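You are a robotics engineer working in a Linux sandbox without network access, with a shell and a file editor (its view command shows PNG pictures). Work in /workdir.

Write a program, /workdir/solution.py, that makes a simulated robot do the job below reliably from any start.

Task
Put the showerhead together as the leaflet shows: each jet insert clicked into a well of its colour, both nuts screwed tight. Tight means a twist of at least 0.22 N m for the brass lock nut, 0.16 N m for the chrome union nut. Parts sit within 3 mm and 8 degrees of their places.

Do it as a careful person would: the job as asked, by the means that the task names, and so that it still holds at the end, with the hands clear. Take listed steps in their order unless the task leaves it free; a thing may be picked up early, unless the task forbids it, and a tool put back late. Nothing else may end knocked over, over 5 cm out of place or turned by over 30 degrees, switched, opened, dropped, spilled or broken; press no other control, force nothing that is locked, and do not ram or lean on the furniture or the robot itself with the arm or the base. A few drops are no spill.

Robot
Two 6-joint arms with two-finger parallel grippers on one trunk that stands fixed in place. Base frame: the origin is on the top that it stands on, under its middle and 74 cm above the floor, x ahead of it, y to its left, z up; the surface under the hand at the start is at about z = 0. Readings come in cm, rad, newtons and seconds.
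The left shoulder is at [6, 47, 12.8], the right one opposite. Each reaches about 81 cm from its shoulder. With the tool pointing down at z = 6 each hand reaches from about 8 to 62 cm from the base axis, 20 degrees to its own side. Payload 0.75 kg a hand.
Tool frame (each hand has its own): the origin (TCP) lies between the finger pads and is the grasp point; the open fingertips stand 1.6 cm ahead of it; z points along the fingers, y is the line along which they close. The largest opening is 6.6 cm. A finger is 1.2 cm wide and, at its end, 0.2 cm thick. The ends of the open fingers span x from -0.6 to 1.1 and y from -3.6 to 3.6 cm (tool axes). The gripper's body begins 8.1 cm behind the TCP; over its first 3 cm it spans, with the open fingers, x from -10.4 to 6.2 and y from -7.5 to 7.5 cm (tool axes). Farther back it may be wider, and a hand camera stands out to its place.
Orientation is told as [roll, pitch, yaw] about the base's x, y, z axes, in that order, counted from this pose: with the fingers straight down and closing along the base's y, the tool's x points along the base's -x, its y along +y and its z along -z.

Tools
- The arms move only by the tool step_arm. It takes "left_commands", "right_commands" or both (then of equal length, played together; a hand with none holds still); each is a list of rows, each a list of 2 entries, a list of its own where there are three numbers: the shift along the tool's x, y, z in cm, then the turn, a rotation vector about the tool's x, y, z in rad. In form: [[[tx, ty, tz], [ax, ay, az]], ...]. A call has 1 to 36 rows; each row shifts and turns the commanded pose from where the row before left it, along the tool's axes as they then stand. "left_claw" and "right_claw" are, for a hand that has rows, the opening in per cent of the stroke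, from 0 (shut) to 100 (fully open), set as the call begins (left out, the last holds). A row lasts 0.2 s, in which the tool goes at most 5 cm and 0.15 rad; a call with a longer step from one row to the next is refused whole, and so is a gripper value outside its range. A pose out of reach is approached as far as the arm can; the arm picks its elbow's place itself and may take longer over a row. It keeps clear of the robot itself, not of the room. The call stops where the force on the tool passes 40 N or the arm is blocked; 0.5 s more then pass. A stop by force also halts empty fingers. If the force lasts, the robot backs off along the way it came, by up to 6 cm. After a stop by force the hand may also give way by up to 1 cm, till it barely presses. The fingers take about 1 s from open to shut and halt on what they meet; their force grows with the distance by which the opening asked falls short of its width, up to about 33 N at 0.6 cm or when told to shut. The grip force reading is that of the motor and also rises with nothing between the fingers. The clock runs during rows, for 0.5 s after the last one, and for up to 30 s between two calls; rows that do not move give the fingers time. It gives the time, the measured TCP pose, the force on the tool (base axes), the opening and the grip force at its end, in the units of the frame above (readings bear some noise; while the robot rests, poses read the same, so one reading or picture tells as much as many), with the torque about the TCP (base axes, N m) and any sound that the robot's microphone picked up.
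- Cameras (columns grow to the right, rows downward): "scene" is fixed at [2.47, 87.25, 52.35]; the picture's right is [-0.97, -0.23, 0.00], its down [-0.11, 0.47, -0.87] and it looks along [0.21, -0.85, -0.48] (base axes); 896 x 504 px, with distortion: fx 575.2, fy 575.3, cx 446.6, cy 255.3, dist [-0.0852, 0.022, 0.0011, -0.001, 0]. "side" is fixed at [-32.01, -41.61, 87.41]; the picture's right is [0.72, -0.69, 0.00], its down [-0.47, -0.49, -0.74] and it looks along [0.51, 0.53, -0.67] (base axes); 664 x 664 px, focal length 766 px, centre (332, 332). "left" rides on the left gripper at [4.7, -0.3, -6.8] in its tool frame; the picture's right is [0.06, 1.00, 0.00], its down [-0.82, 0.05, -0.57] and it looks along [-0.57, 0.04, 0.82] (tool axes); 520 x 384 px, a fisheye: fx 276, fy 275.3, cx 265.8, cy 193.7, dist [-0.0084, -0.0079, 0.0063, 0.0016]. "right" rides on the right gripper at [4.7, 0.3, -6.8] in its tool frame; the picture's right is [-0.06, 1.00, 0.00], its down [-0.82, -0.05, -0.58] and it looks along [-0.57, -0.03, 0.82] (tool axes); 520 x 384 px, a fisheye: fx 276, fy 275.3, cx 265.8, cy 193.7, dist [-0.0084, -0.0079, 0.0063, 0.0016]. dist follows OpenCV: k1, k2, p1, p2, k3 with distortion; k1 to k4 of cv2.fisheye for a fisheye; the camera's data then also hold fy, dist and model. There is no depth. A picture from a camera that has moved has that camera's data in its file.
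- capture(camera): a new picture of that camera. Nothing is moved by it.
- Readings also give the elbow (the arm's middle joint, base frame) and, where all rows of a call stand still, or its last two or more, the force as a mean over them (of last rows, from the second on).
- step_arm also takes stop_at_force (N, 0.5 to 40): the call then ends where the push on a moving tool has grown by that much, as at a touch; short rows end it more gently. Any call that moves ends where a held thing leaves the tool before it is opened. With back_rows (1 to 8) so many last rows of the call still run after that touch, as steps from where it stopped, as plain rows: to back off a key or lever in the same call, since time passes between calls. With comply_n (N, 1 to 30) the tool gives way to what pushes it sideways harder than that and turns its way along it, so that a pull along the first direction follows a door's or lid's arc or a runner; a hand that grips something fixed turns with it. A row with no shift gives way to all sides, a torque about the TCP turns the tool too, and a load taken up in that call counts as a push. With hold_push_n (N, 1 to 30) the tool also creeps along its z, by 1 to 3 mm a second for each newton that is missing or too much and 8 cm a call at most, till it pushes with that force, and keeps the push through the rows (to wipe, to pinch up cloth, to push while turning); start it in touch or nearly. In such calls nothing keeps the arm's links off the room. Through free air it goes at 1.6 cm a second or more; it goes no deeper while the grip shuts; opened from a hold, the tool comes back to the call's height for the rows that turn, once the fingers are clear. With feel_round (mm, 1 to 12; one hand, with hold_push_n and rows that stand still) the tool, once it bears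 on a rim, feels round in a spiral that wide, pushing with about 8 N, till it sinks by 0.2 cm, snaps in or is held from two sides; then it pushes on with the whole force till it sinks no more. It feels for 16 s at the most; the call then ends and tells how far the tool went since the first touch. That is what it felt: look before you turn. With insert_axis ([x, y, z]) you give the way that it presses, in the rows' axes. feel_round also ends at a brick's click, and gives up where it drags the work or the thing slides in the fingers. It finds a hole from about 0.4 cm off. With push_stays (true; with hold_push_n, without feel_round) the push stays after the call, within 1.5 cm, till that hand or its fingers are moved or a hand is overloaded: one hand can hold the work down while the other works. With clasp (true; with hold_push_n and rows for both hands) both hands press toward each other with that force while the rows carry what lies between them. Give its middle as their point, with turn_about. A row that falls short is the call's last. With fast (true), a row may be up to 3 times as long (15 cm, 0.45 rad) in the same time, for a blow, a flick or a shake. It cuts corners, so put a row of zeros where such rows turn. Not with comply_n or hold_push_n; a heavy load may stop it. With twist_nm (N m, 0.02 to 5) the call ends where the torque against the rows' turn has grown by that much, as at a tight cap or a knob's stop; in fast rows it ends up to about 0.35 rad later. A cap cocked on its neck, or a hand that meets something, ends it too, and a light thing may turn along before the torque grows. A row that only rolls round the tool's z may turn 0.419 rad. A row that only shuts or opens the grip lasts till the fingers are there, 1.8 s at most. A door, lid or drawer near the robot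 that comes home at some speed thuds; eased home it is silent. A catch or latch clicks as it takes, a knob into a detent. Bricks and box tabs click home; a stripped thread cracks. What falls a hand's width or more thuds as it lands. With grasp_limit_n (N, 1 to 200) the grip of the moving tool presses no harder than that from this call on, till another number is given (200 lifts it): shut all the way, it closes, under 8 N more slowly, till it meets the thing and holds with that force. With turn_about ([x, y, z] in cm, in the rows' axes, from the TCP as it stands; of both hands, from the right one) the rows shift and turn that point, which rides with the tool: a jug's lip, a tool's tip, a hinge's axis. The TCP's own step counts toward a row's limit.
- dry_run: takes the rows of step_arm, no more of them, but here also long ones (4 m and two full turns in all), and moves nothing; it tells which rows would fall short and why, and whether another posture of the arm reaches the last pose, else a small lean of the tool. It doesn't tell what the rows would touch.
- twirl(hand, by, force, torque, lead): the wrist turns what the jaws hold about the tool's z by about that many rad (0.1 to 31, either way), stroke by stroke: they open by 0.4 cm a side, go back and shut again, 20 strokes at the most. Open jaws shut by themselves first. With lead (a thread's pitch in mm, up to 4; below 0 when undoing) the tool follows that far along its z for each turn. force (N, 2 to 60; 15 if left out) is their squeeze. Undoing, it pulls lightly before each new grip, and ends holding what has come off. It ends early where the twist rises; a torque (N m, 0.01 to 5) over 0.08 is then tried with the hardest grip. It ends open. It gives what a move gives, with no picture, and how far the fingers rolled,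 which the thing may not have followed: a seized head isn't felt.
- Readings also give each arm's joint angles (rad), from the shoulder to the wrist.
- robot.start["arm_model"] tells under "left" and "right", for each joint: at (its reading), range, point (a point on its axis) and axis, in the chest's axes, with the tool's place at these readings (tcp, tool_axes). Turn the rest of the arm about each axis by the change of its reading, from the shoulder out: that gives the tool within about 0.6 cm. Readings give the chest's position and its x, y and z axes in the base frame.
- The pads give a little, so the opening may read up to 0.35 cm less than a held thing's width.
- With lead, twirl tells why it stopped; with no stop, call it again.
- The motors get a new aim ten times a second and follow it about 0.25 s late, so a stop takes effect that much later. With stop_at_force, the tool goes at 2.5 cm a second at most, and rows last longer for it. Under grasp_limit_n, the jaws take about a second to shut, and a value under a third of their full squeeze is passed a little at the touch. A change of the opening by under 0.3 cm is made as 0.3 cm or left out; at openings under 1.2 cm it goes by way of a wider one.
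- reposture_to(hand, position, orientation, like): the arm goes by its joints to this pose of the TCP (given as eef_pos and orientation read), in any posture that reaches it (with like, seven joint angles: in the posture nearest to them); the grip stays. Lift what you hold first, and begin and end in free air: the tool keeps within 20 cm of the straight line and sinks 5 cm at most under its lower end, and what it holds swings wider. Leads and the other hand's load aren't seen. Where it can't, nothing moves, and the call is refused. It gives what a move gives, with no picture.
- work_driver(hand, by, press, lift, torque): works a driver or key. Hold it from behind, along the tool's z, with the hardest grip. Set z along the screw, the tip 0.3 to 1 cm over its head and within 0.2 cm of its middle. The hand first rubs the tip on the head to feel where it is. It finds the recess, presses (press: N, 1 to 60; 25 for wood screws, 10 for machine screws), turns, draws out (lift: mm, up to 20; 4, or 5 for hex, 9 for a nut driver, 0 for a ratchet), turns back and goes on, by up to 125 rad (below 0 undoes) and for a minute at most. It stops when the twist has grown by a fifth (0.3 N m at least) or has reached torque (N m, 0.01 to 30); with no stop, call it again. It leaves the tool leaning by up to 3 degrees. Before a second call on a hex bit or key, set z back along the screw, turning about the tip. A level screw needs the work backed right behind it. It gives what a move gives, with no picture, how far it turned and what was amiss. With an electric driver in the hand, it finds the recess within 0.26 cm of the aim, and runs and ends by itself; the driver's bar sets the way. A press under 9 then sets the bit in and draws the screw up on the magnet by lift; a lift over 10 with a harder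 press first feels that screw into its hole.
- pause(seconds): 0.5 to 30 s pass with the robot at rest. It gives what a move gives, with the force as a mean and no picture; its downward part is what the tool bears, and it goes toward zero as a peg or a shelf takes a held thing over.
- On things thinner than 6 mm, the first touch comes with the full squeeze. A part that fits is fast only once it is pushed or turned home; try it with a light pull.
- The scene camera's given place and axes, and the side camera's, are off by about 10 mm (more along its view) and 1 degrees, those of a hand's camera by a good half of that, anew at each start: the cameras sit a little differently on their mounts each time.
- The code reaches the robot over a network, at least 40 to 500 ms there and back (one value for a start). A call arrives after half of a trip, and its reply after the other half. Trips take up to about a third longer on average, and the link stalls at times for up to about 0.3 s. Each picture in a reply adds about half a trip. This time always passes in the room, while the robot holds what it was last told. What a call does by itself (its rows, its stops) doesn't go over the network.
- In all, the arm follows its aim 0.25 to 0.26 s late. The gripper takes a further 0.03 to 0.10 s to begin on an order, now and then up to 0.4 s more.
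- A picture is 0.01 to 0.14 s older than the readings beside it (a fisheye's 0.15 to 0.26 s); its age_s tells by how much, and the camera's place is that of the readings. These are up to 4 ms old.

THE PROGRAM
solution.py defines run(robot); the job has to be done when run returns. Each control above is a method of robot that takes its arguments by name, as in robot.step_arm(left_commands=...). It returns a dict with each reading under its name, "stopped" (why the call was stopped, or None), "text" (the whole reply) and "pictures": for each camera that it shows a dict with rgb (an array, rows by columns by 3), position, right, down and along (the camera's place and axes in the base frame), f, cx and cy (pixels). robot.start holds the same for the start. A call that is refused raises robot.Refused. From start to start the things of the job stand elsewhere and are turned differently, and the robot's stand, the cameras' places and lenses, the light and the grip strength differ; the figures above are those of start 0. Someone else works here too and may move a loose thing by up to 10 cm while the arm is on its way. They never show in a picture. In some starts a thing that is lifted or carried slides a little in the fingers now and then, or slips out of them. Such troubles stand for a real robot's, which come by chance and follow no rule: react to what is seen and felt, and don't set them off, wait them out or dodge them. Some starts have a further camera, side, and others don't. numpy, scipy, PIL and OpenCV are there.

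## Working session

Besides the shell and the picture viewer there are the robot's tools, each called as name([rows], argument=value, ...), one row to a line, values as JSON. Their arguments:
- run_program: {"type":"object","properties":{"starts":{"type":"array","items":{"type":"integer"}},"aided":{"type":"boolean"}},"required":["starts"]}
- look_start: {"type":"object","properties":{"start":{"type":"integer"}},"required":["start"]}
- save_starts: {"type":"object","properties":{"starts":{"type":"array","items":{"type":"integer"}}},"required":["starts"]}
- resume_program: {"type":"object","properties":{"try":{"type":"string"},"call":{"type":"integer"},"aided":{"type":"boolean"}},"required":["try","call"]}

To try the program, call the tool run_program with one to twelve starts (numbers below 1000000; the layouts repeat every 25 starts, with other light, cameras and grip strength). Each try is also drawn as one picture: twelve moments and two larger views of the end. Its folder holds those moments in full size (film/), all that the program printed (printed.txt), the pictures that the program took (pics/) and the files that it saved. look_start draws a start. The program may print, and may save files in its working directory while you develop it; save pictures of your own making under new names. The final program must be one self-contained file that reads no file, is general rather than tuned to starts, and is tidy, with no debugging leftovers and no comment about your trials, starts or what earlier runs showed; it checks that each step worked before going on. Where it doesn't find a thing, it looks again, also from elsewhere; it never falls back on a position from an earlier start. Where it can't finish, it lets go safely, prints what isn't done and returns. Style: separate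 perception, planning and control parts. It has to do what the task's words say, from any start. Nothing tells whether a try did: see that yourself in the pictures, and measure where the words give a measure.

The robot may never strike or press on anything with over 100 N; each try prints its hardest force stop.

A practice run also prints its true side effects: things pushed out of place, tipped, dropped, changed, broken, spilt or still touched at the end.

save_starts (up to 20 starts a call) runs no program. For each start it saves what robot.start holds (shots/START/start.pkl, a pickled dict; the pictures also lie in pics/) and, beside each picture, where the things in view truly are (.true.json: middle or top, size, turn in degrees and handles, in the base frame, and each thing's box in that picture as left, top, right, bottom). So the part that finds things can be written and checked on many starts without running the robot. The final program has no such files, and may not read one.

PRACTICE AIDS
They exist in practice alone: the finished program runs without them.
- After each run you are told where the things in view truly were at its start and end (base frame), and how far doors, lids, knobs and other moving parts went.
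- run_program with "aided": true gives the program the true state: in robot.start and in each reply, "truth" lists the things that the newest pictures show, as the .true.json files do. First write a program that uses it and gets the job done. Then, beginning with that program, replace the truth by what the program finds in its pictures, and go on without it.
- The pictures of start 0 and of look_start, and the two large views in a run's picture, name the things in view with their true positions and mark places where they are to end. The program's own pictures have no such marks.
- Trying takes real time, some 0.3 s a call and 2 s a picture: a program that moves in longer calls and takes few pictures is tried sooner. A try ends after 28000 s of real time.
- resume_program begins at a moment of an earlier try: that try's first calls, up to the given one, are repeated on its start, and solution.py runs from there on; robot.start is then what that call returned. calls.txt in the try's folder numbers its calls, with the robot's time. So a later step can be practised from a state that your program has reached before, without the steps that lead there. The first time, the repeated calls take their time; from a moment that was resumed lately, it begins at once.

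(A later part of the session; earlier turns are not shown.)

```bash
cd /workdir && cat src/50_space* src/55_grasps*
```

```text
# =============================================================================
# Planning: free space, routes and viewpoints
# =============================================================================

def box_points(xs, ys, zs):
    """Points on the faces of a box."""
    grid = np.stack(np.meshgrid(*(np.linspace(*span, int(np.ptp(span) / 1.6) + 2) for span in (xs, ys, zs))), -1)
    grid = grid.reshape(-1, 3)
    return grid[((grid == grid.min(0)) | (grid == grid.max(0))).any(1)]


HAND_BODY = np.vstack([box_points(*box) for box in HAND_BOXES])


@functools.lru_cache(maxsize=32)
def hand_points(opening):
    """Points on the fingers and on the hand's body, in the tool's frame."""
    points = [HAND_BODY]
    for cuts in finger_corners(opening):
        cuts = np.concatenate([cuts, (cuts[:, :2] + cuts[:, 2:]) / 2], axis=1)
        for low, high in zip(cuts, cuts[1:]):
            points.append(np.linspace(low, high, int((low[0, 2] - high[0, 2]) / 0.6) + 1, endpoint=False).reshape(-1, 3))
    return np.vstack(points)


class Space:
    """What a hand has to keep clear of. Things count as pillars on the table: x, y, radius and top."""

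    def __init__(self, world, without=None):
        self.kit = world.kit
        self.pillars = world.pillars([part for part in world.loose if part is not without])

    def gap(self, points):
        """The least distance from these points to anything but the ground."""
        middle = points.mean(0)
        near = np.hypot(*(self.pillars[:, :2] - middle[:2]).T) < self.pillars[:, 2] + 20.0
        x, y, radius, top = self.pillars[near & (self.pillars[:, 3] > points[:, 2].min() - 3.0)].T
        low = points[points[:, 2] < top.max(initial=0.0) + 3.0]
        gap = np.maximum(np.hypot(low[:, :1] - x, low[:, 1:2] - y) - radius, low[:, 2:] - top).min(initial=3.0)
        if self.kit is None:
            return gap
        ahead, aside, height = apply(inverse(self.kit.pose), points).T
        to_leaflet = (LEAFLET_FOOT + LEAFLET_LEAN * height - ahead).min()
        to_unknown = np.maximum(WORK_AREA[1, 1] - np.abs(aside), height - CLUTTER_HEIGHT).min()
        return min(gap, to_leaflet, max(to_unknown, 0.25))

    def headroom(self, points):
        """The least height of these points over the ground."""
        return (points[:, 2] - (0.0 if self.kit is None else self.kit.ground(points, 0.2))).min()


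def within_reach(model, pose):
    """Joint readings for the pose, moved towards the shoulder as far as it takes to reach it; or None."""
    inward = heading(bearing(model.shoulder - pose[:3, 3]))
    return first(model.readings_for(shifted(pose, distance * inward)) for distance in range(25))


def raised(model, joints, height):
    """Joint readings that lead from these up to a height: straight up as far as the arm can, then inwards."""
    pose = model.tool(joints)
    rises = np.arange(height - pose[2, 3], 0.3, -0.7)
    ladder = [joints, first(model.readings_for(shifted(pose, rise * UP), joints) for rise in rises)]
    if len(rises) and model.readings_for(shifted(pose, rises[0] * UP), joints) is None:
        ladder.append(within_reach(model, shifted(pose, rises[0] * UP)))
    return [rung for rung in ladder if rung is not None]


def sweep(model, start, goal):
    """Joint readings after start up to goal, along a way that swings round the shoulder and turns as the joints would."""
    a, b = (model.tool(joints)[:3, 3] - model.shoulder for joints in (start, goal))
    count = int(max(np.linalg.norm(b - a) / 2.0, np.abs(goal - start).max() / 0.15)) + 1
    way = []
    for share in np.arange(1, count) / count:
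        joints = start + share * (goal - start)
        radius = (1 - share) * np.hypot(*a[:2]) + share * np.hypot(*b[:2])
        direction = heading((1 - share) * bearing(a) + share * bearing(b))
        position = model.shoulder + radius * direction + UP * (a[2] + share * (b[2] - a[2]))
        way.append(first([model.readings_for(frame(position, model.tool(joints)[:3, :3]), joints), joints]))
    return way + [goal]


def route(model, space, start, goal, points):
    """A clear way between two postures, if need be by way of the middle of the arm's field; or None."""
    way = direct_route(model, space, start, goal, points)
    if way is None:
        middle = np.array([27.0, 0.35 * model.shoulder[1], 18.0])
        between = within_reach(model, frame(middle, tool_axes(bearing(middle - model.shoulder))))
        legs = [direct_route(model, space, *leg, points) for leg in ((start, between), (between, goal))]
        way = None if None in legs else legs[0] + legs[1]
    return way


def direct_route(model, space, start, goal, points):
    """The lowest clear way between two postures for these points of hand and load, as joint readings; or None."""
    best, best_gap = None, 0.1
    level = max(model.tool(start)[2, 3], model.tool(goal)[2, 3])
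    for rise in (0.0, 1.5, 3.0, 5.0, 7.0, 10.0, 14.0):
        out, back = raised(model, start, level + rise), raised(model, goal, level + rise)[::-1]
        across = out[min(1, len(out) - 1):] + back[:max(1, len(back) - 1)]
        gap = np.inf
        for leg in zip(across, across[1:]):
            for joints in sweep(model, *leg):
                placed = apply(model.tool(joints), points)
                gap = min(gap, space.gap(placed), space.headroom(placed))
        if gap > best_gap + 0.1:
            best, best_gap = out[1:] + back, gap
        if best_gap > 1.4:
            break
    return best


def viewpoint(model, target, distance, turn=0.0, pitch=10.0, roll=0.0):
    """Joint readings at which the camera shows the target clear of the fingers; or None. The angles are in degrees."""
    axes = tool_axes(bearing(target - model.shoulder) + np.radians(turn), np.radians(pitch), np.radians(roll))
    sight = model.given_seat[:3, 3] + distance * np.array([-0.34, 0.0, 0.94])
    return within_reach(model, frame(target - axes @ sight, axes))


def parking_place(model):
    """Straight ahead of the shoulder and high up, out of the other arm's way."""
    return within_reach(model, frame(model.shoulder * [1, 1, 0] + [24.0, 0.0, 21.0], tool_axes(0.0)))


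def next_look(world, arms, at_work):
    """The arm and the spot to look at next: much ground near the board that is seen little, and not far to go."""
    points = apply(world.kit.pose, Chart.GRID[::4, ::4])
    need = 0.15 ** world.looks[::4, ::4] * np.where(world.kit.off_board(points) < 9.0, 1.0, 0.2)
    need = cv2.blur(need, (21, 21), borderType=cv2.BORDER_CONSTANT)
    choices = []
    for spot, gain in zip(points[7:-4:6, 7:-7:6].reshape(-1, 3), need[7:-4:6, 7:-7:6].ravel()):
        for arm in arms:
            if 17.0 < flat_distance(spot, arm.model.shoulder) < 50.0:
                way = flat_distance(spot, arm.pose[:3, 3]) + (0.0 if arm in at_work else 150.0)
                choices.append((gain / (60.0 + way), arm, spot))
    return max(choices, key=lambda choice: choice[0])[1:]
# =============================================================================
# Planning: how to take a part, and where to put it down for a better hold
# =============================================================================

# Width between the fingers; height of the fingertips over the foot in a hold from above, and of the pads in a
# slanted one (None where there is none); the most that the fingers may squeeze, in N.
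Grip = namedtuple("Grip", "width tips side force")
GRIPS = {**{shape: Grip(2.4, 0.95, 1.05, 200) for shape in INSERTS.values()},
         DISC: Grip(3.4, 0.85, None, 200), SHELL: Grip(4.05, 3.85, None, 200), WASHER: Grip(3.3, -0.05, 0.27, 200),
         LOCK_NUT: Grip(3.75, 0.55, 0.7, 200), STRAINER: Grip(1.3, 0.62, 0.1, 15), SWIVEL: Grip(1.6, 2.6, 1.3, 200),
         UNION_NUT: Grip(3.75, 1.2, 1.7, 200)}
MOST_TILT = np.radians(46)
# The least cost of a grasp that serves only to move a part elsewhere.
ROUGH = 11.0
SLANTS = np.radians([0, 20, 35, 46, 54, 62, 70, 80, 90, 105, 120, 135, 150])

# A hold is the part's pose in the tool's frame.
Load = namedtuple("Load", "shape hold")
Grasp = namedtuple("Grasp", "cost model tool hold opening hover")
Placing = namedtuple("Placing", "cost tool rest")


def hold_for(shape, slant):
    """The hold in which the part leans by slant, in the plane of the fingers, when these point straight down."""
    grip, axes = GRIPS[shape], FINGERS_DOWN @ rotation([0.0, slant, 0.0])
    if abs(slant) < 0.01:
        return frame([0.25, 0.0, FINGERTIP[2] + grip.tips], axes)
    return frame(FINGERTIP - 0.45 * UP - grip.side * axes[:, 2], axes)


def slant_of(hold):
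    return float(np.arctan2(-hold[0, 2], -hold[2, 2]))


def upright(hold):
    return angle_between(hold[:3, 2], -UP) < 12.0 and not askew(hold)


def askew(hold):
    """Whether the part's axis lies off the plane between the fingers."""
    return abs(hold[1, 2]) > 0.12


def tool_for(hold, pose, near):
    """The tool pose that has a part in this hold at this pose, turned as nearly like near as can be."""
    axes = turn_onto(near @ hold[:3, 2], pose[:3, 2]) @ near
    return frame(pose[:3, 3] - axes @ hold[:3, 3], axes)


def fits_between(load, opening):
    """Whether fingers that have shut to this opening can have the load between them."""
    width, shape = GRIPS[load.shape].width, load.shape
    if askew(load.hold):
        return min(width, shape.height) - 0.4 < opening < np.hypot(2 * shape.radius, shape.height) + 0.3
    return width - 0.6 < opening < max(width, min(2 * shape.radius, shape.height + 1.0)) + 0.5


def mounting_yaw(model, stack, shape):
    """An insert is held with the fingers passing on both sides of the stem, any other part with the wrist untwisted."""
    target = stack.target(shape, 0.0)[:3, 3]
    outward, radial = bearing(target - model.shoulder), target - stack.pose[:3, 3]
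    return outward + (0.0 if np.linalg.norm(radial) < 1.0 else wrapped(2 * (bearing(radial) - outward)) / 2)


def descent(seat):
    """The heights by which a part is lowered onto its place: close together where it may meet something."""
    between = np.arange(seat.entry - 1.0, seat.rest + 0.5, -0.7)
    return sorted({seat.entry - 0.05, seat.entry - 0.3, *between, *(seat.rest + np.array([0.1, -0.1, -0.3]))}, reverse=True)


def lowered(tool, load, level):
    """The tool pose at the height where its load meets a level, or else its fingertips nearly do."""
    tips = apply(tool, hand_points(round(2 * load.shape.radius, 1)))[:, 2].min()
    return shifted(tool, (level - min(load.shape.lowest(tool @ load.hold), tips - 0.25)) * UP)


def backed_off(tool, distance):
    return shifted(tool, -distance * tool[:3, 2])


def wrapped(angle):
    return (angle + np.pi) % (2 * np.pi) - np.pi


def strain(model, space, tools, opening):
    """What speaks against an open hand passing through these poses; infinity where it cannot.

    That is a tight gap, a twisted wrist, and the nearness of the arm's base, of which the robot keeps well clear.
    """
    postures = [model.readings_for(tools[0])]
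    postures.append(None if postures[0] is None else model.readings_for(tools[-1], postures[0]))
    if postures[1] is None or space.headroom(apply(tools[0], hand_points(opening))) < 0.12:
        return np.inf
    hands = [apply(tool, hand_points(opening)) for tool in tools]
    gap = min(space.headroom(apply(tools[0], HAND_BODY)), *map(space.gap, hands))
    x, y, z = (np.vstack(hands) - model.shoulder * [1, 1, 0]).T
    crowding = max(0.0, 11.8 - (np.hypot(x, y) + 0.6 * np.maximum(0.0, z - 9.0)).min())
    return np.inf if gap < 0.2 else 8 * max(0.0, 1 - gap) ** 2 + 0.1 * abs(postures[0][5]) + 2.0 * crowding


def cheapest(choices, work_out):
    """The cheapest result of work_out(*choice), where each choice begins with a bound under its result's cost."""
    best = None
    for choice in sorted(choices, key=lambda choice: choice[0]):
        if best is not None and choice[0] > 0.93 * best.cost - 0.05:
            break
        result = work_out(*choice)
        if result is not None and result.cost < (np.inf if best is None else best.cost):
            best = result
    return best


class Planner:
    """Plans the handling of one part. The builder, who mounts the parts, has to get it in a hold from above."""

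    def __init__(self, world, builder, part, failed=()):
        self.space, self.builder, self.shape, self.failed = Space(world, part), builder, part.shape, failed
        self.spots = self.free_spots(part.pose[:3, 3])
        self.placing_costs = {}

    def free_spots(self, near):
        """Level spots with room round them that the builder reaches, and the cost of each."""
        kit, radius = self.space.kit, self.shape.radius
        local = np.stack(np.meshgrid(*(np.arange(*span, 1.0) for span in WORK_AREA), [0.0]), -1).reshape(-1, 3)
        spots = apply(kit.pose, local)
        spots[:, 2] = kit.ground(spots)
        x, y, size, _ = self.space.pillars.T
        room = (np.hypot(spots[:, :1] - x, spots[:, 1:2] - y) - size).min(1) - radius
        room = np.minimum(room, np.minimum(local[:, :2] - WORK_AREA[:, 0], WORK_AREA[:, 1] - local[:, :2]).min(1) - radius)
        edge, reach = kit.off_board(spots), np.hypot(*(spots - self.builder.shoulder)[:, :2].T)
        level = (edge > radius + 1.5) | (edge < -2.8)
        costs = (0.02 * np.linalg.norm(spots - near, axis=1) + 0.15 * np.maximum(0, reach - 48)
                 + 0.25 * np.maximum(0, 5.0 - room) + 0.2 * np.maximum(0, 19 - np.hypot(*spots[:, :2].T)))
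        good = level & (room > 1.0) & (reach > 24) & (reach < 55)
        return spots[good], costs[good]

    def best_grasp(self, models, pose):
        """The best way for one of the arms to take the part at this pose; or None."""
        grasp = self.grasp(models, pose)
        if GRIPS[self.shape].side is None or (grasp is not None and grasp.cost < ROUGH):
            return grasp
        return min(filter(None, [grasp, self.rough_grasp(models, pose)]), key=lambda grasp: grasp.cost, default=None)

    def priced(self, cost, model, tool, hold, opening):
        """A grasp, with the cost of getting there. Tool poses near those that have failed are shunned."""
        hover = FINGERTIP[2] + 1.3 - min(0.6, apply(hold, self.shape.surface)[:, 2].min())
        cost += strain(model, self.space, [backed_off(tool, hover * k / 2) for k in range(3)], opening)
        cost += sum(2.0 for other in self.failed if np.linalg.norm(difference(tool, other) / ([3.0] * 3 + [0.6] * 3)) < 1)
        return Grasp(cost, model, tool, hold, opening, hover)

    def rough_grasp(self, models, pose):
        """A way to get hold of the part anyhow, so as to put it down where there is more room; or None."""
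        middle, surface = self.shape.middle(pose), apply(pose, self.shape.surface)
        choices = [(ROUGH + 1.2 * (pitch ** 2 + 4 * roll ** 2) / MOST_TILT ** 2 + 1.5 * abs(pose[:3, 2] @ heading(yaw + np.pi / 2)),
                    model, tool_axes(yaw, pitch, roll))
                   for model in models if flat_distance(middle, model.shoulder) < WRIST_REACH
                   for yaw in np.radians(np.arange(0, 360, 20)) for pitch in np.radians([0, 20, -20, 40, -40])
                   for roll in np.radians([0, 12, -12])]

        def work_out(cost, model, axes):
            opening = min(round(2 * np.abs((surface - middle) @ axes[:, 1]).max() + 1.3, 1), FULL_OPENING)
            tool = frame(middle - axes @ (FINGERTIP - 0.45 * UP), axes)
            rise = max(0.0, 0.2 - self.space.headroom(apply(tool, hand_points(opening))))
            tool = shifted(tool, rise * UP)
            return self.priced(cost + 3 * rise, model, tool, inverse(tool) @ pose, opening) if rise < 0.6 else None

        return cheapest(choices, work_out)

    def grasp(self, models, pose, may_lay=True):
        """The best grasp that leads on to a hold from above by the builder; or None."""
        axis, choices = pose[:3, 2], []
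        slants = [0.0] if GRIPS[self.shape].side is None else np.r_[SLANTS, -SLANTS[1:]]
        for model in models:
            outward = bearing(pose[:3, 3] - model.shoulder)
            if flat_distance(pose[:3, 3], model.shoulder) > WRIST_REACH + 2.0:
                continue
            for yaw in (bearing(axis) if tilt_of(pose) > 4 else outward) + np.radians(np.arange(0, 360, 15)):
                lean, sideways = np.arctan2(axis @ heading(yaw), axis[2]), np.arcsin(0.9999 * axis @ heading(yaw + np.pi / 2))
                for slant in slants:
                    tilt = np.hypot(wrapped(lean - slant), sideways)
                    if tilt < MOST_TILT and (slant == 0 or (abs(slant) > 0.2 and abs(sideways) < 0.1)):
                        cost = (1.2 * (tilt / MOST_TILT) ** 2 + sideways ** 2
                                + (3.0 if slant else 0.0 if model is self.builder else 2.0))
                        choices.append((cost + 0.1 * abs(wrapped(yaw - outward)), cost, model, yaw, lean, slant))

        def work_out(_, cost, model, yaw, lean, slant):
            if self.placing_costs.get((model, slant, may_lay)) == np.inf:
                return None
            opening = (GRIPS[self.shape].width if slant == 0 else 2 * self.shape.radius) + 1.6
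            for shallower in (0.0, 0.1, 0.2, 0.35):
                hold = shifted(hold_for(self.shape, slant), shallower * UP)
                tool = tool_for(hold, pose, tool_axes(yaw, lean - slant))
                if self.space.headroom(apply(tool, hand_points(opening))) > 0.15:
                    break
            grasp = self.priced(cost + shallower, model, tool, hold, opening)
            if grasp.cost < np.inf and (slant != 0 or model is not self.builder):
                return grasp._replace(cost=grasp.cost + self.placing_cost(model, slant, may_lay))
            return grasp

        return cheapest(choices, work_out)

    def placing_cost(self, model, slant, may_lay):
        if (model, slant, may_lay) not in self.placing_costs:
            placing = self.placing(model, hold_for(self.shape, slant), may_lay)
            self.placing_costs[model, slant, may_lay] = np.inf if placing is None else placing.cost
        return self.placing_costs[model, slant, may_lay]

    def placing(self, model, hold, may_lay=True):
        """The best way to let go of the held part so that it stands, or else lies ready to be stood up; or None.

        A part that is let go leaning by well under its tipping angle falls onto its foot.
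        """
        if askew(hold):
            return None
        slant = slant_of(hold)
        tipping = np.arctan2(self.shape.foot_radius, self.shape.height / 2)
        placing = self.placing_at_rest(model, hold, 0.0, 0.58 * tipping)
        lying = [np.copysign(np.radians(tilt), slant) for tilt in self.shape.tilts if 60 < tilt < 150]
        if placing is None and may_lay and lying:
            return self.placing_at_rest(model, hold, lying[0], np.radians(15))
        return placing

    def any_placing(self, model, hold):
        """A way to let go of the held part with the fingers straight down, however it comes to rest; or None."""
        return self.placing_at_rest(model, hold, slant_of(hold), 1.0, for_good=True)

    def placing_at_rest(self, model, hold, rest, give, for_good=False):
        turn, (spots, costs) = rest - slant_of(hold), self.spots
        misses = {np.clip(0.8 * turn, -share * give, share * give) * (abs(turn) > 0.15) for share in (0.5, 1.0)}
        within = np.hypot(*(spots - model.shoulder)[:, :2].T) < 55
        choices = []
        for index in spread_out(spots[within], costs[within], 10):
            spot, cost = spots[within][index], costs[within][index] + (3.0 if rest else 0.0)
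            for yaw in np.radians(np.arange(-150, 151, 30)):
                choices += [(cost + 1.2 * ((turn - miss) / MOST_TILT) ** 2 + 0.5 * (miss / give) ** 2 + 0.1 * abs(yaw),
                             spot, bearing(spot - model.shoulder) + yaw, turn - miss)
                            for miss in misses if abs(turn - miss) < MOST_TILT]

        def work_out(cost, spot, yaw, pitch):
            tool = frame(axes=tool_axes(yaw, pitch))
            tool = shifted(tool, spot - self.shape.middle(tool @ hold) * [1, 1, 0])
            tool = lowered(tool, Load(self.shape, hold), spot[2])
            at_rest = frame(axes=rotation(UP * yaw) @ rotation([0.0, rest, 0.0]))
            at_rest = shifted(at_rest, spot - self.shape.middle(at_rest) * [1, 1, 0] - self.shape.lowest(at_rest) * UP)
            opening = FULL_OPENING if askew(hold) else min(2 * self.shape.radius, GRIPS[self.shape].width + 0.8) + 1.6
            cost += strain(model, self.space, [tool, shifted(tool, 3.0 * UP)], opening)
            if cost < np.inf and rest and not for_good:
                across = abs(np.sin(yaw - bearing(spot - self.builder.shoulder))) > 0.8
                onward = self.grasp([self.builder], at_rest, may_lay=False) if across else None
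                cost += np.inf if onward is None else max(0.0, onward.cost - 5.0)
            return Placing(cost, tool, tool @ hold if for_good else at_rest)

        return cheapest(choices, work_out)


def spread_out(spots, costs, count):
    """The indices of the cheapest spots that lie well apart."""
    chosen = []
    for index in np.argsort(costs):
        if len(chosen) < count and all(flat_distance(spots[index], spots[other]) > 4.0 for other in chosen):
            chosen.append(index)
    return chosen
```

```bash
cd /workdir && cat src/20_pictures* src/40_shapes*
```

```text
# =============================================================================
# Perception: pictures, and fitting outlines to them
# =============================================================================

# Mixes of red, green and blue that are higher on a paint than on what lies around it.
CONTRAST = {"green": (-0.5, 1.0, -0.5), "orange": (0.7, -0.1, -0.6), "red": (0.8, -0.6, -0.2),
            "brass": (0.55, 0.25, -0.8), "blue": (-0.8, 0.0, 0.8), "dark": (-0.2, -0.2, -0.2),
            "white": (0.3, 0.2, 0.1), "metal": (0.0, 0.0, 0.0)}
# Hue range in degrees and least saturation.
COLOURS = {"green": (95, 170, 0.27), "orange": (14, 33, 0.47), "red": (-20, 14, 0.42),
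           "brass": (27, 75, 0.45), "blue": (190, 235, 0.2)}

Outline = namedtuple("Outline", "points tangents outwards contrasts")
Fit = namedtuple("Fit", "pose information matched share")


class View:
    """A picture from a hand's fisheye camera, with where that camera truly was."""

    def __init__(self, picture, model, joints, opening):
        self.focal = np.array([picture["f"], picture["fy"]])
        self.centre = np.array([picture["cx"], picture["cy"]])
        self.distortion = np.r_[np.asarray(picture["dist"], float)[::-1], 1.0]
        axes = squared_up(np.array([picture["right"], picture["down"], picture["along"]]).T)
        read_tool = frame(picture["position"], axes) @ inverse(model.given_seat)
        self.model = model
        self.readings = model.joints_at(read_tool, joints)
        self.opening = opening
        self.rgb = cv2.GaussianBlur(np.asarray(picture["rgb"], np.float32), (0, 0), 0.7)
        self.size = np.array(self.rgb.shape[1::-1])
        hsv = cv2.cvtColor(cv2.GaussianBlur(self.rgb, (0, 0), 0.6) / 255, cv2.COLOR_RGB2HSV)
        self.hue, self.saturation, self.value = (hsv[..., 0] + 60) % 360 - 60, hsv[..., 1], hsv[..., 2]
        self.relocate()

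    def relocate(self):
        """Takes up the arm's latest calibration, and marks the pixels that show neither fingers nor dark corners."""
        self.tool = self.model.tool(self.readings)
        self.pose = self.tool @ self.model.seat()
        self.eye = self.pose[:3, 3]
        self.clear = np.zeros(self.value.shape, np.uint8)
        cv2.circle(self.clear, tuple(int(c) for c in self.centre), int(1.02 * self.focal[0]), 1, -1)
        for finger in finger_corners(self.opening):
            for piece in zip(finger, finger[1:]):
                hull = cv2.convexHull(np.rint(self.project(apply(self.tool, np.vstack(piece)))).astype(np.int32))
                cv2.fillConvexPoly(self.clear, hull, 0)
        self.clear = cv2.erode(self.clear, np.ones((7, 7)), borderValue=0)

    def project(self, points):
        local = (np.asarray(points, float) - self.eye) @ self.pose[:3, :3]
        off_axis = np.hypot(local[..., 0], local[..., 1]) + 1e-12
        angle = np.minimum(np.arctan2(off_axis, local[..., 2]), 1.5)
        scale = angle * np.polyval(self.distortion, angle ** 2) / off_axis
        return local[..., :2] * scale[..., None] * self.focal + self.centre

    def rays(self, pixels):
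        flat = (np.asarray(pixels, float) - self.centre) / self.focal
        bent = angle = np.linalg.norm(flat, axis=-1) + 1e-12
        for _ in range(3):
            angle = bent / np.polyval(self.distortion, angle ** 2)
        local = np.concatenate([flat * (np.sin(angle) / bent)[..., None], np.cos(angle)[..., None]], -1)
        return local @ self.pose[:3, :3].T

    def on_level(self, pixels, height):
        """Where the rays through these pixels meet a level plane."""
        rays = self.rays(pixels)
        return self.eye + rays * ((height - self.eye[2]) / np.minimum(rays[..., 2], -0.02))[..., None]

    @staticmethod
    def sample(image, pixels):
        """The image at pixels given as a table of rows by columns by 2."""
        return cv2.remap(image, np.asarray(pixels, np.float32), None, cv2.INTER_LINEAR)

    def shows(self, points):
        """Which points are in the picture and not behind a finger."""
        index = np.clip(np.rint(self.project(points)).astype(int), 0, self.size - 1)
        local = apply(inverse(self.tool), points)
        between_fingers = (np.abs(local[..., 1]) < self.opening / 2 + 0.03) & (np.abs(local[..., 2]) < 2.5)
        return (self.clear[index[..., 1], index[..., 0]] > 0) | (between_fingers & (np.abs(local[..., 0]) < 3))

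    def mask(self, colour):
        low, high, saturation = COLOURS[colour]
        return (self.hue > low) & (self.hue < high) & (self.saturation > saturation) & (self.value > 0.08)

    def normals(self, outline):
        """An outline's pixels, and its outward normals in the picture."""
        pixels = self.project(outline.points)
        along = unit(self.project(outline.points + 0.01 * outline.tangents) - pixels)
        normals = np.c_[along[:, 1], -along[:, 0]]
        side = ((self.project(outline.points + 0.01 * outline.outwards) - pixels) * normals).sum(1)
        return pixels, normals * np.where(side < 0, -1.0, 1.0)[:, None]

    def snap(self, pixels, normals, contrasts, reach):
        """For each pixel, the offset along its normal to the best edge within reach, and that edge's strength.

        An edge is a fall of the given colour mix; with a mix of zero, any change of colour.
        """
        steps = np.arange(-reach - 1.0, reach + 1.01, 0.5)
        profile = self.sample(self.rgb, pixels[:, None] + steps[None, :, None] * normals[:, None])
        fall = profile[:, :-2] - profile[:, 2:]
        strength = np.where(contrasts.any(1)[:, None], np.einsum("nsc,nc->ns", fall, contrasts),
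                            0.35 * np.linalg.norm(fall, axis=2))
        nearness = 1.0 - 0.5 * (steps[2:-2] / (reach + 0.5)) ** 2
        peaks = (strength[:, 1:-1] >= strength[:, :-2]) & (strength[:, 1:-1] > strength[:, 2:])
        best = (strength[:, 1:-1] * nearness * peaks).argmax(1)
        rows = np.arange(len(pixels))
        before, peak, after = (strength[rows, best + k] for k in range(3))
        offsets = steps[best + 2] + 0.25 * (before - after) / np.minimum(before - 2 * peak + after, -1e-6)
        return np.where(peaks[rows, best], offsets, 0.0), np.where(peaks[rows, best], peak, 0.0)


def circle(count):
    angles = (np.arange(count) + 0.5) * 2 * np.pi / count
    return np.c_[np.cos(angles), np.sin(angles), np.zeros(count)]


def finger_corners(opening):
    """The corners of each cut through each finger, in the tool's frame."""
    cuts = np.array([[[x, opening / 2 + y, z] for x in (back, front) for y in (inner, outer)]
                     for z, back, front, inner, outer in FINGER])
    return cuts, cuts * [1, -1, 1]


def seen_part(view, pose, outline):
    """An outline given in a thing's own frame, placed at its pose and cut down to what the view shows."""
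    points = apply(pose, outline.points)
    seen = view.shows(points)
    return Outline(points[seen], outline.tangents[seen] @ pose[:3, :3].T, outline.outwards[seen] @ pose[:3, :3].T,
                   outline.contrasts[seen])


def joined(outlines):
    return Outline(*map(np.vstack, zip(*outlines)))


def edge_equations(view, outline, origin, reach):
    """Offsets from an outline to the picture's edges, their strengths, and their slopes by a nudge about origin."""
    if len(outline.points) == 0:
        return np.zeros((0, 8))
    pixels, normals = view.normals(outline)
    slopes = np.array([((view.project(outline.points + 1e-3 * axis) - pixels) * normals).sum(1) / 1e-3
                       for axis in np.eye(3)]).T
    return np.c_[np.transpose(view.snap(pixels, normals, outline.contrasts, reach)),
                 slopes, cross(outline.points - origin, slopes)]


def align(views, outline_at, pose, reaches, doubts=None):
    """Moves a thing's pose until its outline lies on the edges in the views.

    outline_at(view, pose) gives the outline. doubts(pose) gives what speaks against a pose
    beforehand, as numbers in units of their spread. reaches are the search widths in pixels.
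    """
    damping = np.diag([0.3] * 3 + [10.0] * 3)
    for reach in reaches:
        table = np.vstack([edge_equations(view, outline_at(view, pose), pose[:3, 3], reach) for view in views])
        offsets, strengths, slopes = table[:, 0], table[:, 1], table[:, 2:]
        known, pull = damping, np.zeros(6)
        if doubts is not None:
            doubt = doubts(pose)
            change = np.array([(doubts(nudged(pose, 1e-4 * step)) - doubt) / 1e-4 for step in np.eye(6)]).T
            known, pull = damping + change.T @ change, -change.T @ doubt
        step, spread = np.zeros(6), max(0.5, reach / 3)
        for _ in range(4):
            weights = np.clip((strengths - 1.5) / 4.0, 0, 1) / (spread ** 2 + (offsets - slopes @ step) ** 2) / 3
            information = slopes.T @ (weights[:, None] * slopes) + known
            step = np.linalg.solve(information, slopes.T @ (weights * offsets) + pull)
        pose = nudged(pose, step)
    matched = int(((strengths > 2.5) & (np.abs(offsets - slopes @ step) < 1.0)).sum())
    return Fit(pose, information, matched, matched / max(len(offsets), 1))
# =============================================================================
# Perception: the parts' shapes
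# =============================================================================

class Shape:
    """A turned part. Its frame has the origin in the middle of its foot and z along its axis.

    The profile runs from the top down round the outside, as (radius, height, paint of the next stretch).
    The tilts, in degrees, are those at which the part may come to rest: standing, leaning, lying or upside down.
    """

    def __init__(self, name, colour, tilts, profile):
        self.name, self.colour, self.tilts = name, colour, tilts
        self.corners = np.array([corner[:2] for corner in profile], float)
        self.paints = np.array([corner[2] for corner in profile[:-1]] + [""])
        self.contrasts = np.array([CONTRAST[paint] for paint in self.paints[:-1]] + [(0.0, 0.0, 0.0)])
        self.radius, self.height = self.corners.max(0)
        self.foot_radius = self.corners[self.corners[:, 1] == 0, 0].max()
        self.surface = np.vstack([radius * circle(int(8 + 5 * radius)) + height * UP for radius, height in self.corners])

    def cast(self, eye, rays):
        """Which stretch of the profile each ray meets first (-1 for none), and how far from the eye."""
        (r0, z0), (dr, dz) = self.corners[:-1].T, np.diff(self.corners, axis=0).T
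        dz = np.where(np.abs(dz) < 1e-3, 1e-3, dz)
        rise = rays[:, 2:] + 1e-9
        slope = rays[:, :2, None] / rise[:, None]
        start, change = eye[:2, None] + slope * (z0 - eye[2]), slope * dz
        a = (change ** 2).sum(1) - dr ** 2 + 1e-12
        b = (start * change).sum(1) - r0 * dr
        root = b ** 2 - a * ((start ** 2).sum(1) - r0 ** 2)
        shares = (-b + np.array([-1, 1])[:, None, None] * np.sqrt(np.maximum(root, 0))) / a
        distances = (z0 + shares * dz - eye[2]) / rise
        distances = np.where((root >= 0) & (shares >= 0) & (shares <= 1) & (distances > 0), distances, np.inf).min(0)
        nearest = distances.min(1)
        return np.where(np.isfinite(nearest), distances.argmin(1), -1), nearest

    def lines(self, eye):
        """Points and tangents on the rims and on the flanks' contours; and which lie on a sharp rim."""
        points, tangents, sharp = [], [], []
        stretches = np.diff(self.corners, axis=0)
        for k, (radius, height) in enumerate(self.corners):
            if radius > 0:
                ring = circle(int(np.clip(32 * radius, 12, 90)))
                points.append(radius * ring + height * UP)
                tangents.append(cross(UP, ring))
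                bend = unit(stretches[k - 1]) @ unit(stretches[k % len(stretches)])
                sharp.append(np.full(len(ring), bend < 0.5))
        for (radius, height), (dr, dz) in zip(self.corners, stretches):
            cosine = (radius + dr / min(dz, -1e-6) * (eye[2] - height)) / (np.hypot(*eye[:2]) + 1e-9)
            if dz < -0.25 and abs(cosine) < 0.97:
                count = int(-5 * dz) + 1
                for side in (1, -1):
                    outward = heading(bearing(eye) + side * np.arccos(cosine))
                    shares = (np.arange(count)[:, None] + 0.5) / count
                    points.append((radius + shares * dr) * outward + (height + shares * dz) * UP)
                    tangents.append(np.tile(dr * outward + dz * UP, (count, 1)))
                    sharp.append(np.zeros(count, bool))
        return np.vstack(points), unit(np.vstack(tangents)), np.concatenate(sharp)

    def outline(self, view, pose):
        """The edges that a view shows of the part at this pose."""
        eye = apply(inverse(pose), view.eye)
        points, tangents, sharp = self.lines(eye)
        distances = np.linalg.norm(points - eye, axis=1)
        outwards = unit(cross(points - eye, tangents))
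        (inside, near), (outside, far), (before, _), (beyond, _) = (
            self.cast(eye, unit(points - eye + pixels / view.focal[0] * distances[:, None] * outwards))
            for pixels in (-0.05, 0.05, -1.2, 1.2))
        contrasts = self.contrasts[before] - self.contrasts[beyond]
        on_top = np.abs(np.minimum(near, far) - distances) < 0.2
        steps = np.abs(np.minimum(near, 1e3) - np.minimum(far, 1e3)) > 0.4
        painted = (self.contrasts[inside] != self.contrasts[outside]).any(1)
        keep = on_top & (steps | painted | (sharp & (inside != outside) & (before >= 0) & (beyond >= 0)))
        return seen_part(view, pose, Outline(points[keep], tangents[keep], outwards[keep], contrasts[keep]))

    def lowest(self, pose):
        """The height of the part's lowest point."""
        upright = pose[2, 2]
        return pose[2, 3] + (self.corners @ [-np.sqrt(max(1 - upright ** 2, 0.0) + 1e-6), upright]).min()

    def pillars(self, pose):
        """Pillars (x, y, radius, top) that together enclose the part."""
        radii, heights = np.maximum(self.corners[:-1], self.corners[1:]).T
        middles = apply(pose, heights[:, None] * UP)
        return np.c_[middles[:, :2], radii, middles[:, 2] + radii * np.hypot(*pose[:2, 2])]

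    def middle(self, pose):
        return apply(pose, self.height / 2 * UP)


def insert_shape(colour):
    return Shape(colour + " jet insert", colour, (0, 30, 90, 180), [
        (0, 1.9, "dark"), (0.28, 1.9, colour), (0.46, 1.9, "dark"), (0.79, 1.9, colour), (1.13, 1.9, colour),
        (1.2, 1.83, colour), (1.2, 0.12, colour), (1.08, 0, colour), (0, 0)])


INSERTS = {colour: insert_shape(colour) for colour in ("green", "orange")}
DISC = Shape("spreader disc", "white", (0, 7), [
    (0.95, 0.2, "metal"), (0.95, 1.8, "white"), (1.69, 1.8, "white"), (1.69, 0.41, "white"), (5.98, 0.41, "white"),
    (5.98, 0, "white"), (1.1, 0, "metal"), (0.95, 0.2)])
SHELL = Shape("back shell", "metal", (0, 5), [
    (0.95, 3.55, "metal"), (0.95, 4.7, "metal"), (2.02, 4.7, "metal"), (2.02, 3.55, "metal"), (6.7, 2.3, "metal"),
    (6.95, 1.9, "metal"), (6.95, 0, "metal"), (6.7, 0, "metal"), (6.6, 2.1, "metal"), (0.95, 3.55)])
WASHER = Shape("rubber washer", "dark", (0, 15), [
    (0.92, 0.3, "dark"), (0.92, 0.53, "dark"), (1.58, 0.53, "dark"), (1.66, 0.45, "dark"), (1.66, 0.08, "dark"),
    (1.58, 0, "dark"), (1.0, 0, "dark"), (0.92, 0.3)])
LOCK_NUT = Shape("brass lock nut", "brass", (0, 20, 105, 180), [
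    (0, 2.06, "dark"), (0.48, 2.06, "brass"), (1.29, 2.06, "brass"), (1.29, 2.6, "brass"), (1.47, 2.6, "brass"),
    (1.47, 1.38, "brass"), (1.86, 1.38, "brass"), (1.86, 0, "brass"), (0.85, 0, "dark"), (0, 0)])
STRAINER = Shape("red strainer", "red", (0, 35, 115, 180), [
    (0, 1.38, "metal"), (0.47, 1.38, "metal"), (0.65, 1.2, "metal"), (0.65, 0.25, "red"), (1.0, 0.25, "red"),
    (1.15, 0.1, "red"), (1.15, 0, "red"), (0, 0)])
SWIVEL = Shape("brass swivel", "brass", (0, 20, 98), [
    (0, 4.4, "dark"), (0.5, 4.4, "brass"), (0.68, 4.4, "brass"), (0.79, 4.29, "brass"), (0.79, 2.0, "brass"),
    (1.04, 2.0, "brass"), (1.17, 1.55, "brass"), (1.11, 0, "brass"), (0.81, 0, "dark"), (0, 0)])
UNION_NUT = Shape("chrome union nut", "metal", (0, 20, 90, 180), [
    (0, 3.2, "dark"), (0.88, 3.2, "metal"), (1.87, 3.2, "metal"), (1.88, 0, "metal"), (1.55, 0, "dark"), (0, 0)])
# In the leaflet's order.
PARTS_LIST = [*INSERTS.values()] * 3 + [DISC, SHELL, WASHER, LOCK_NUT, STRAINER, SWIVEL, UNION_NUT]
```

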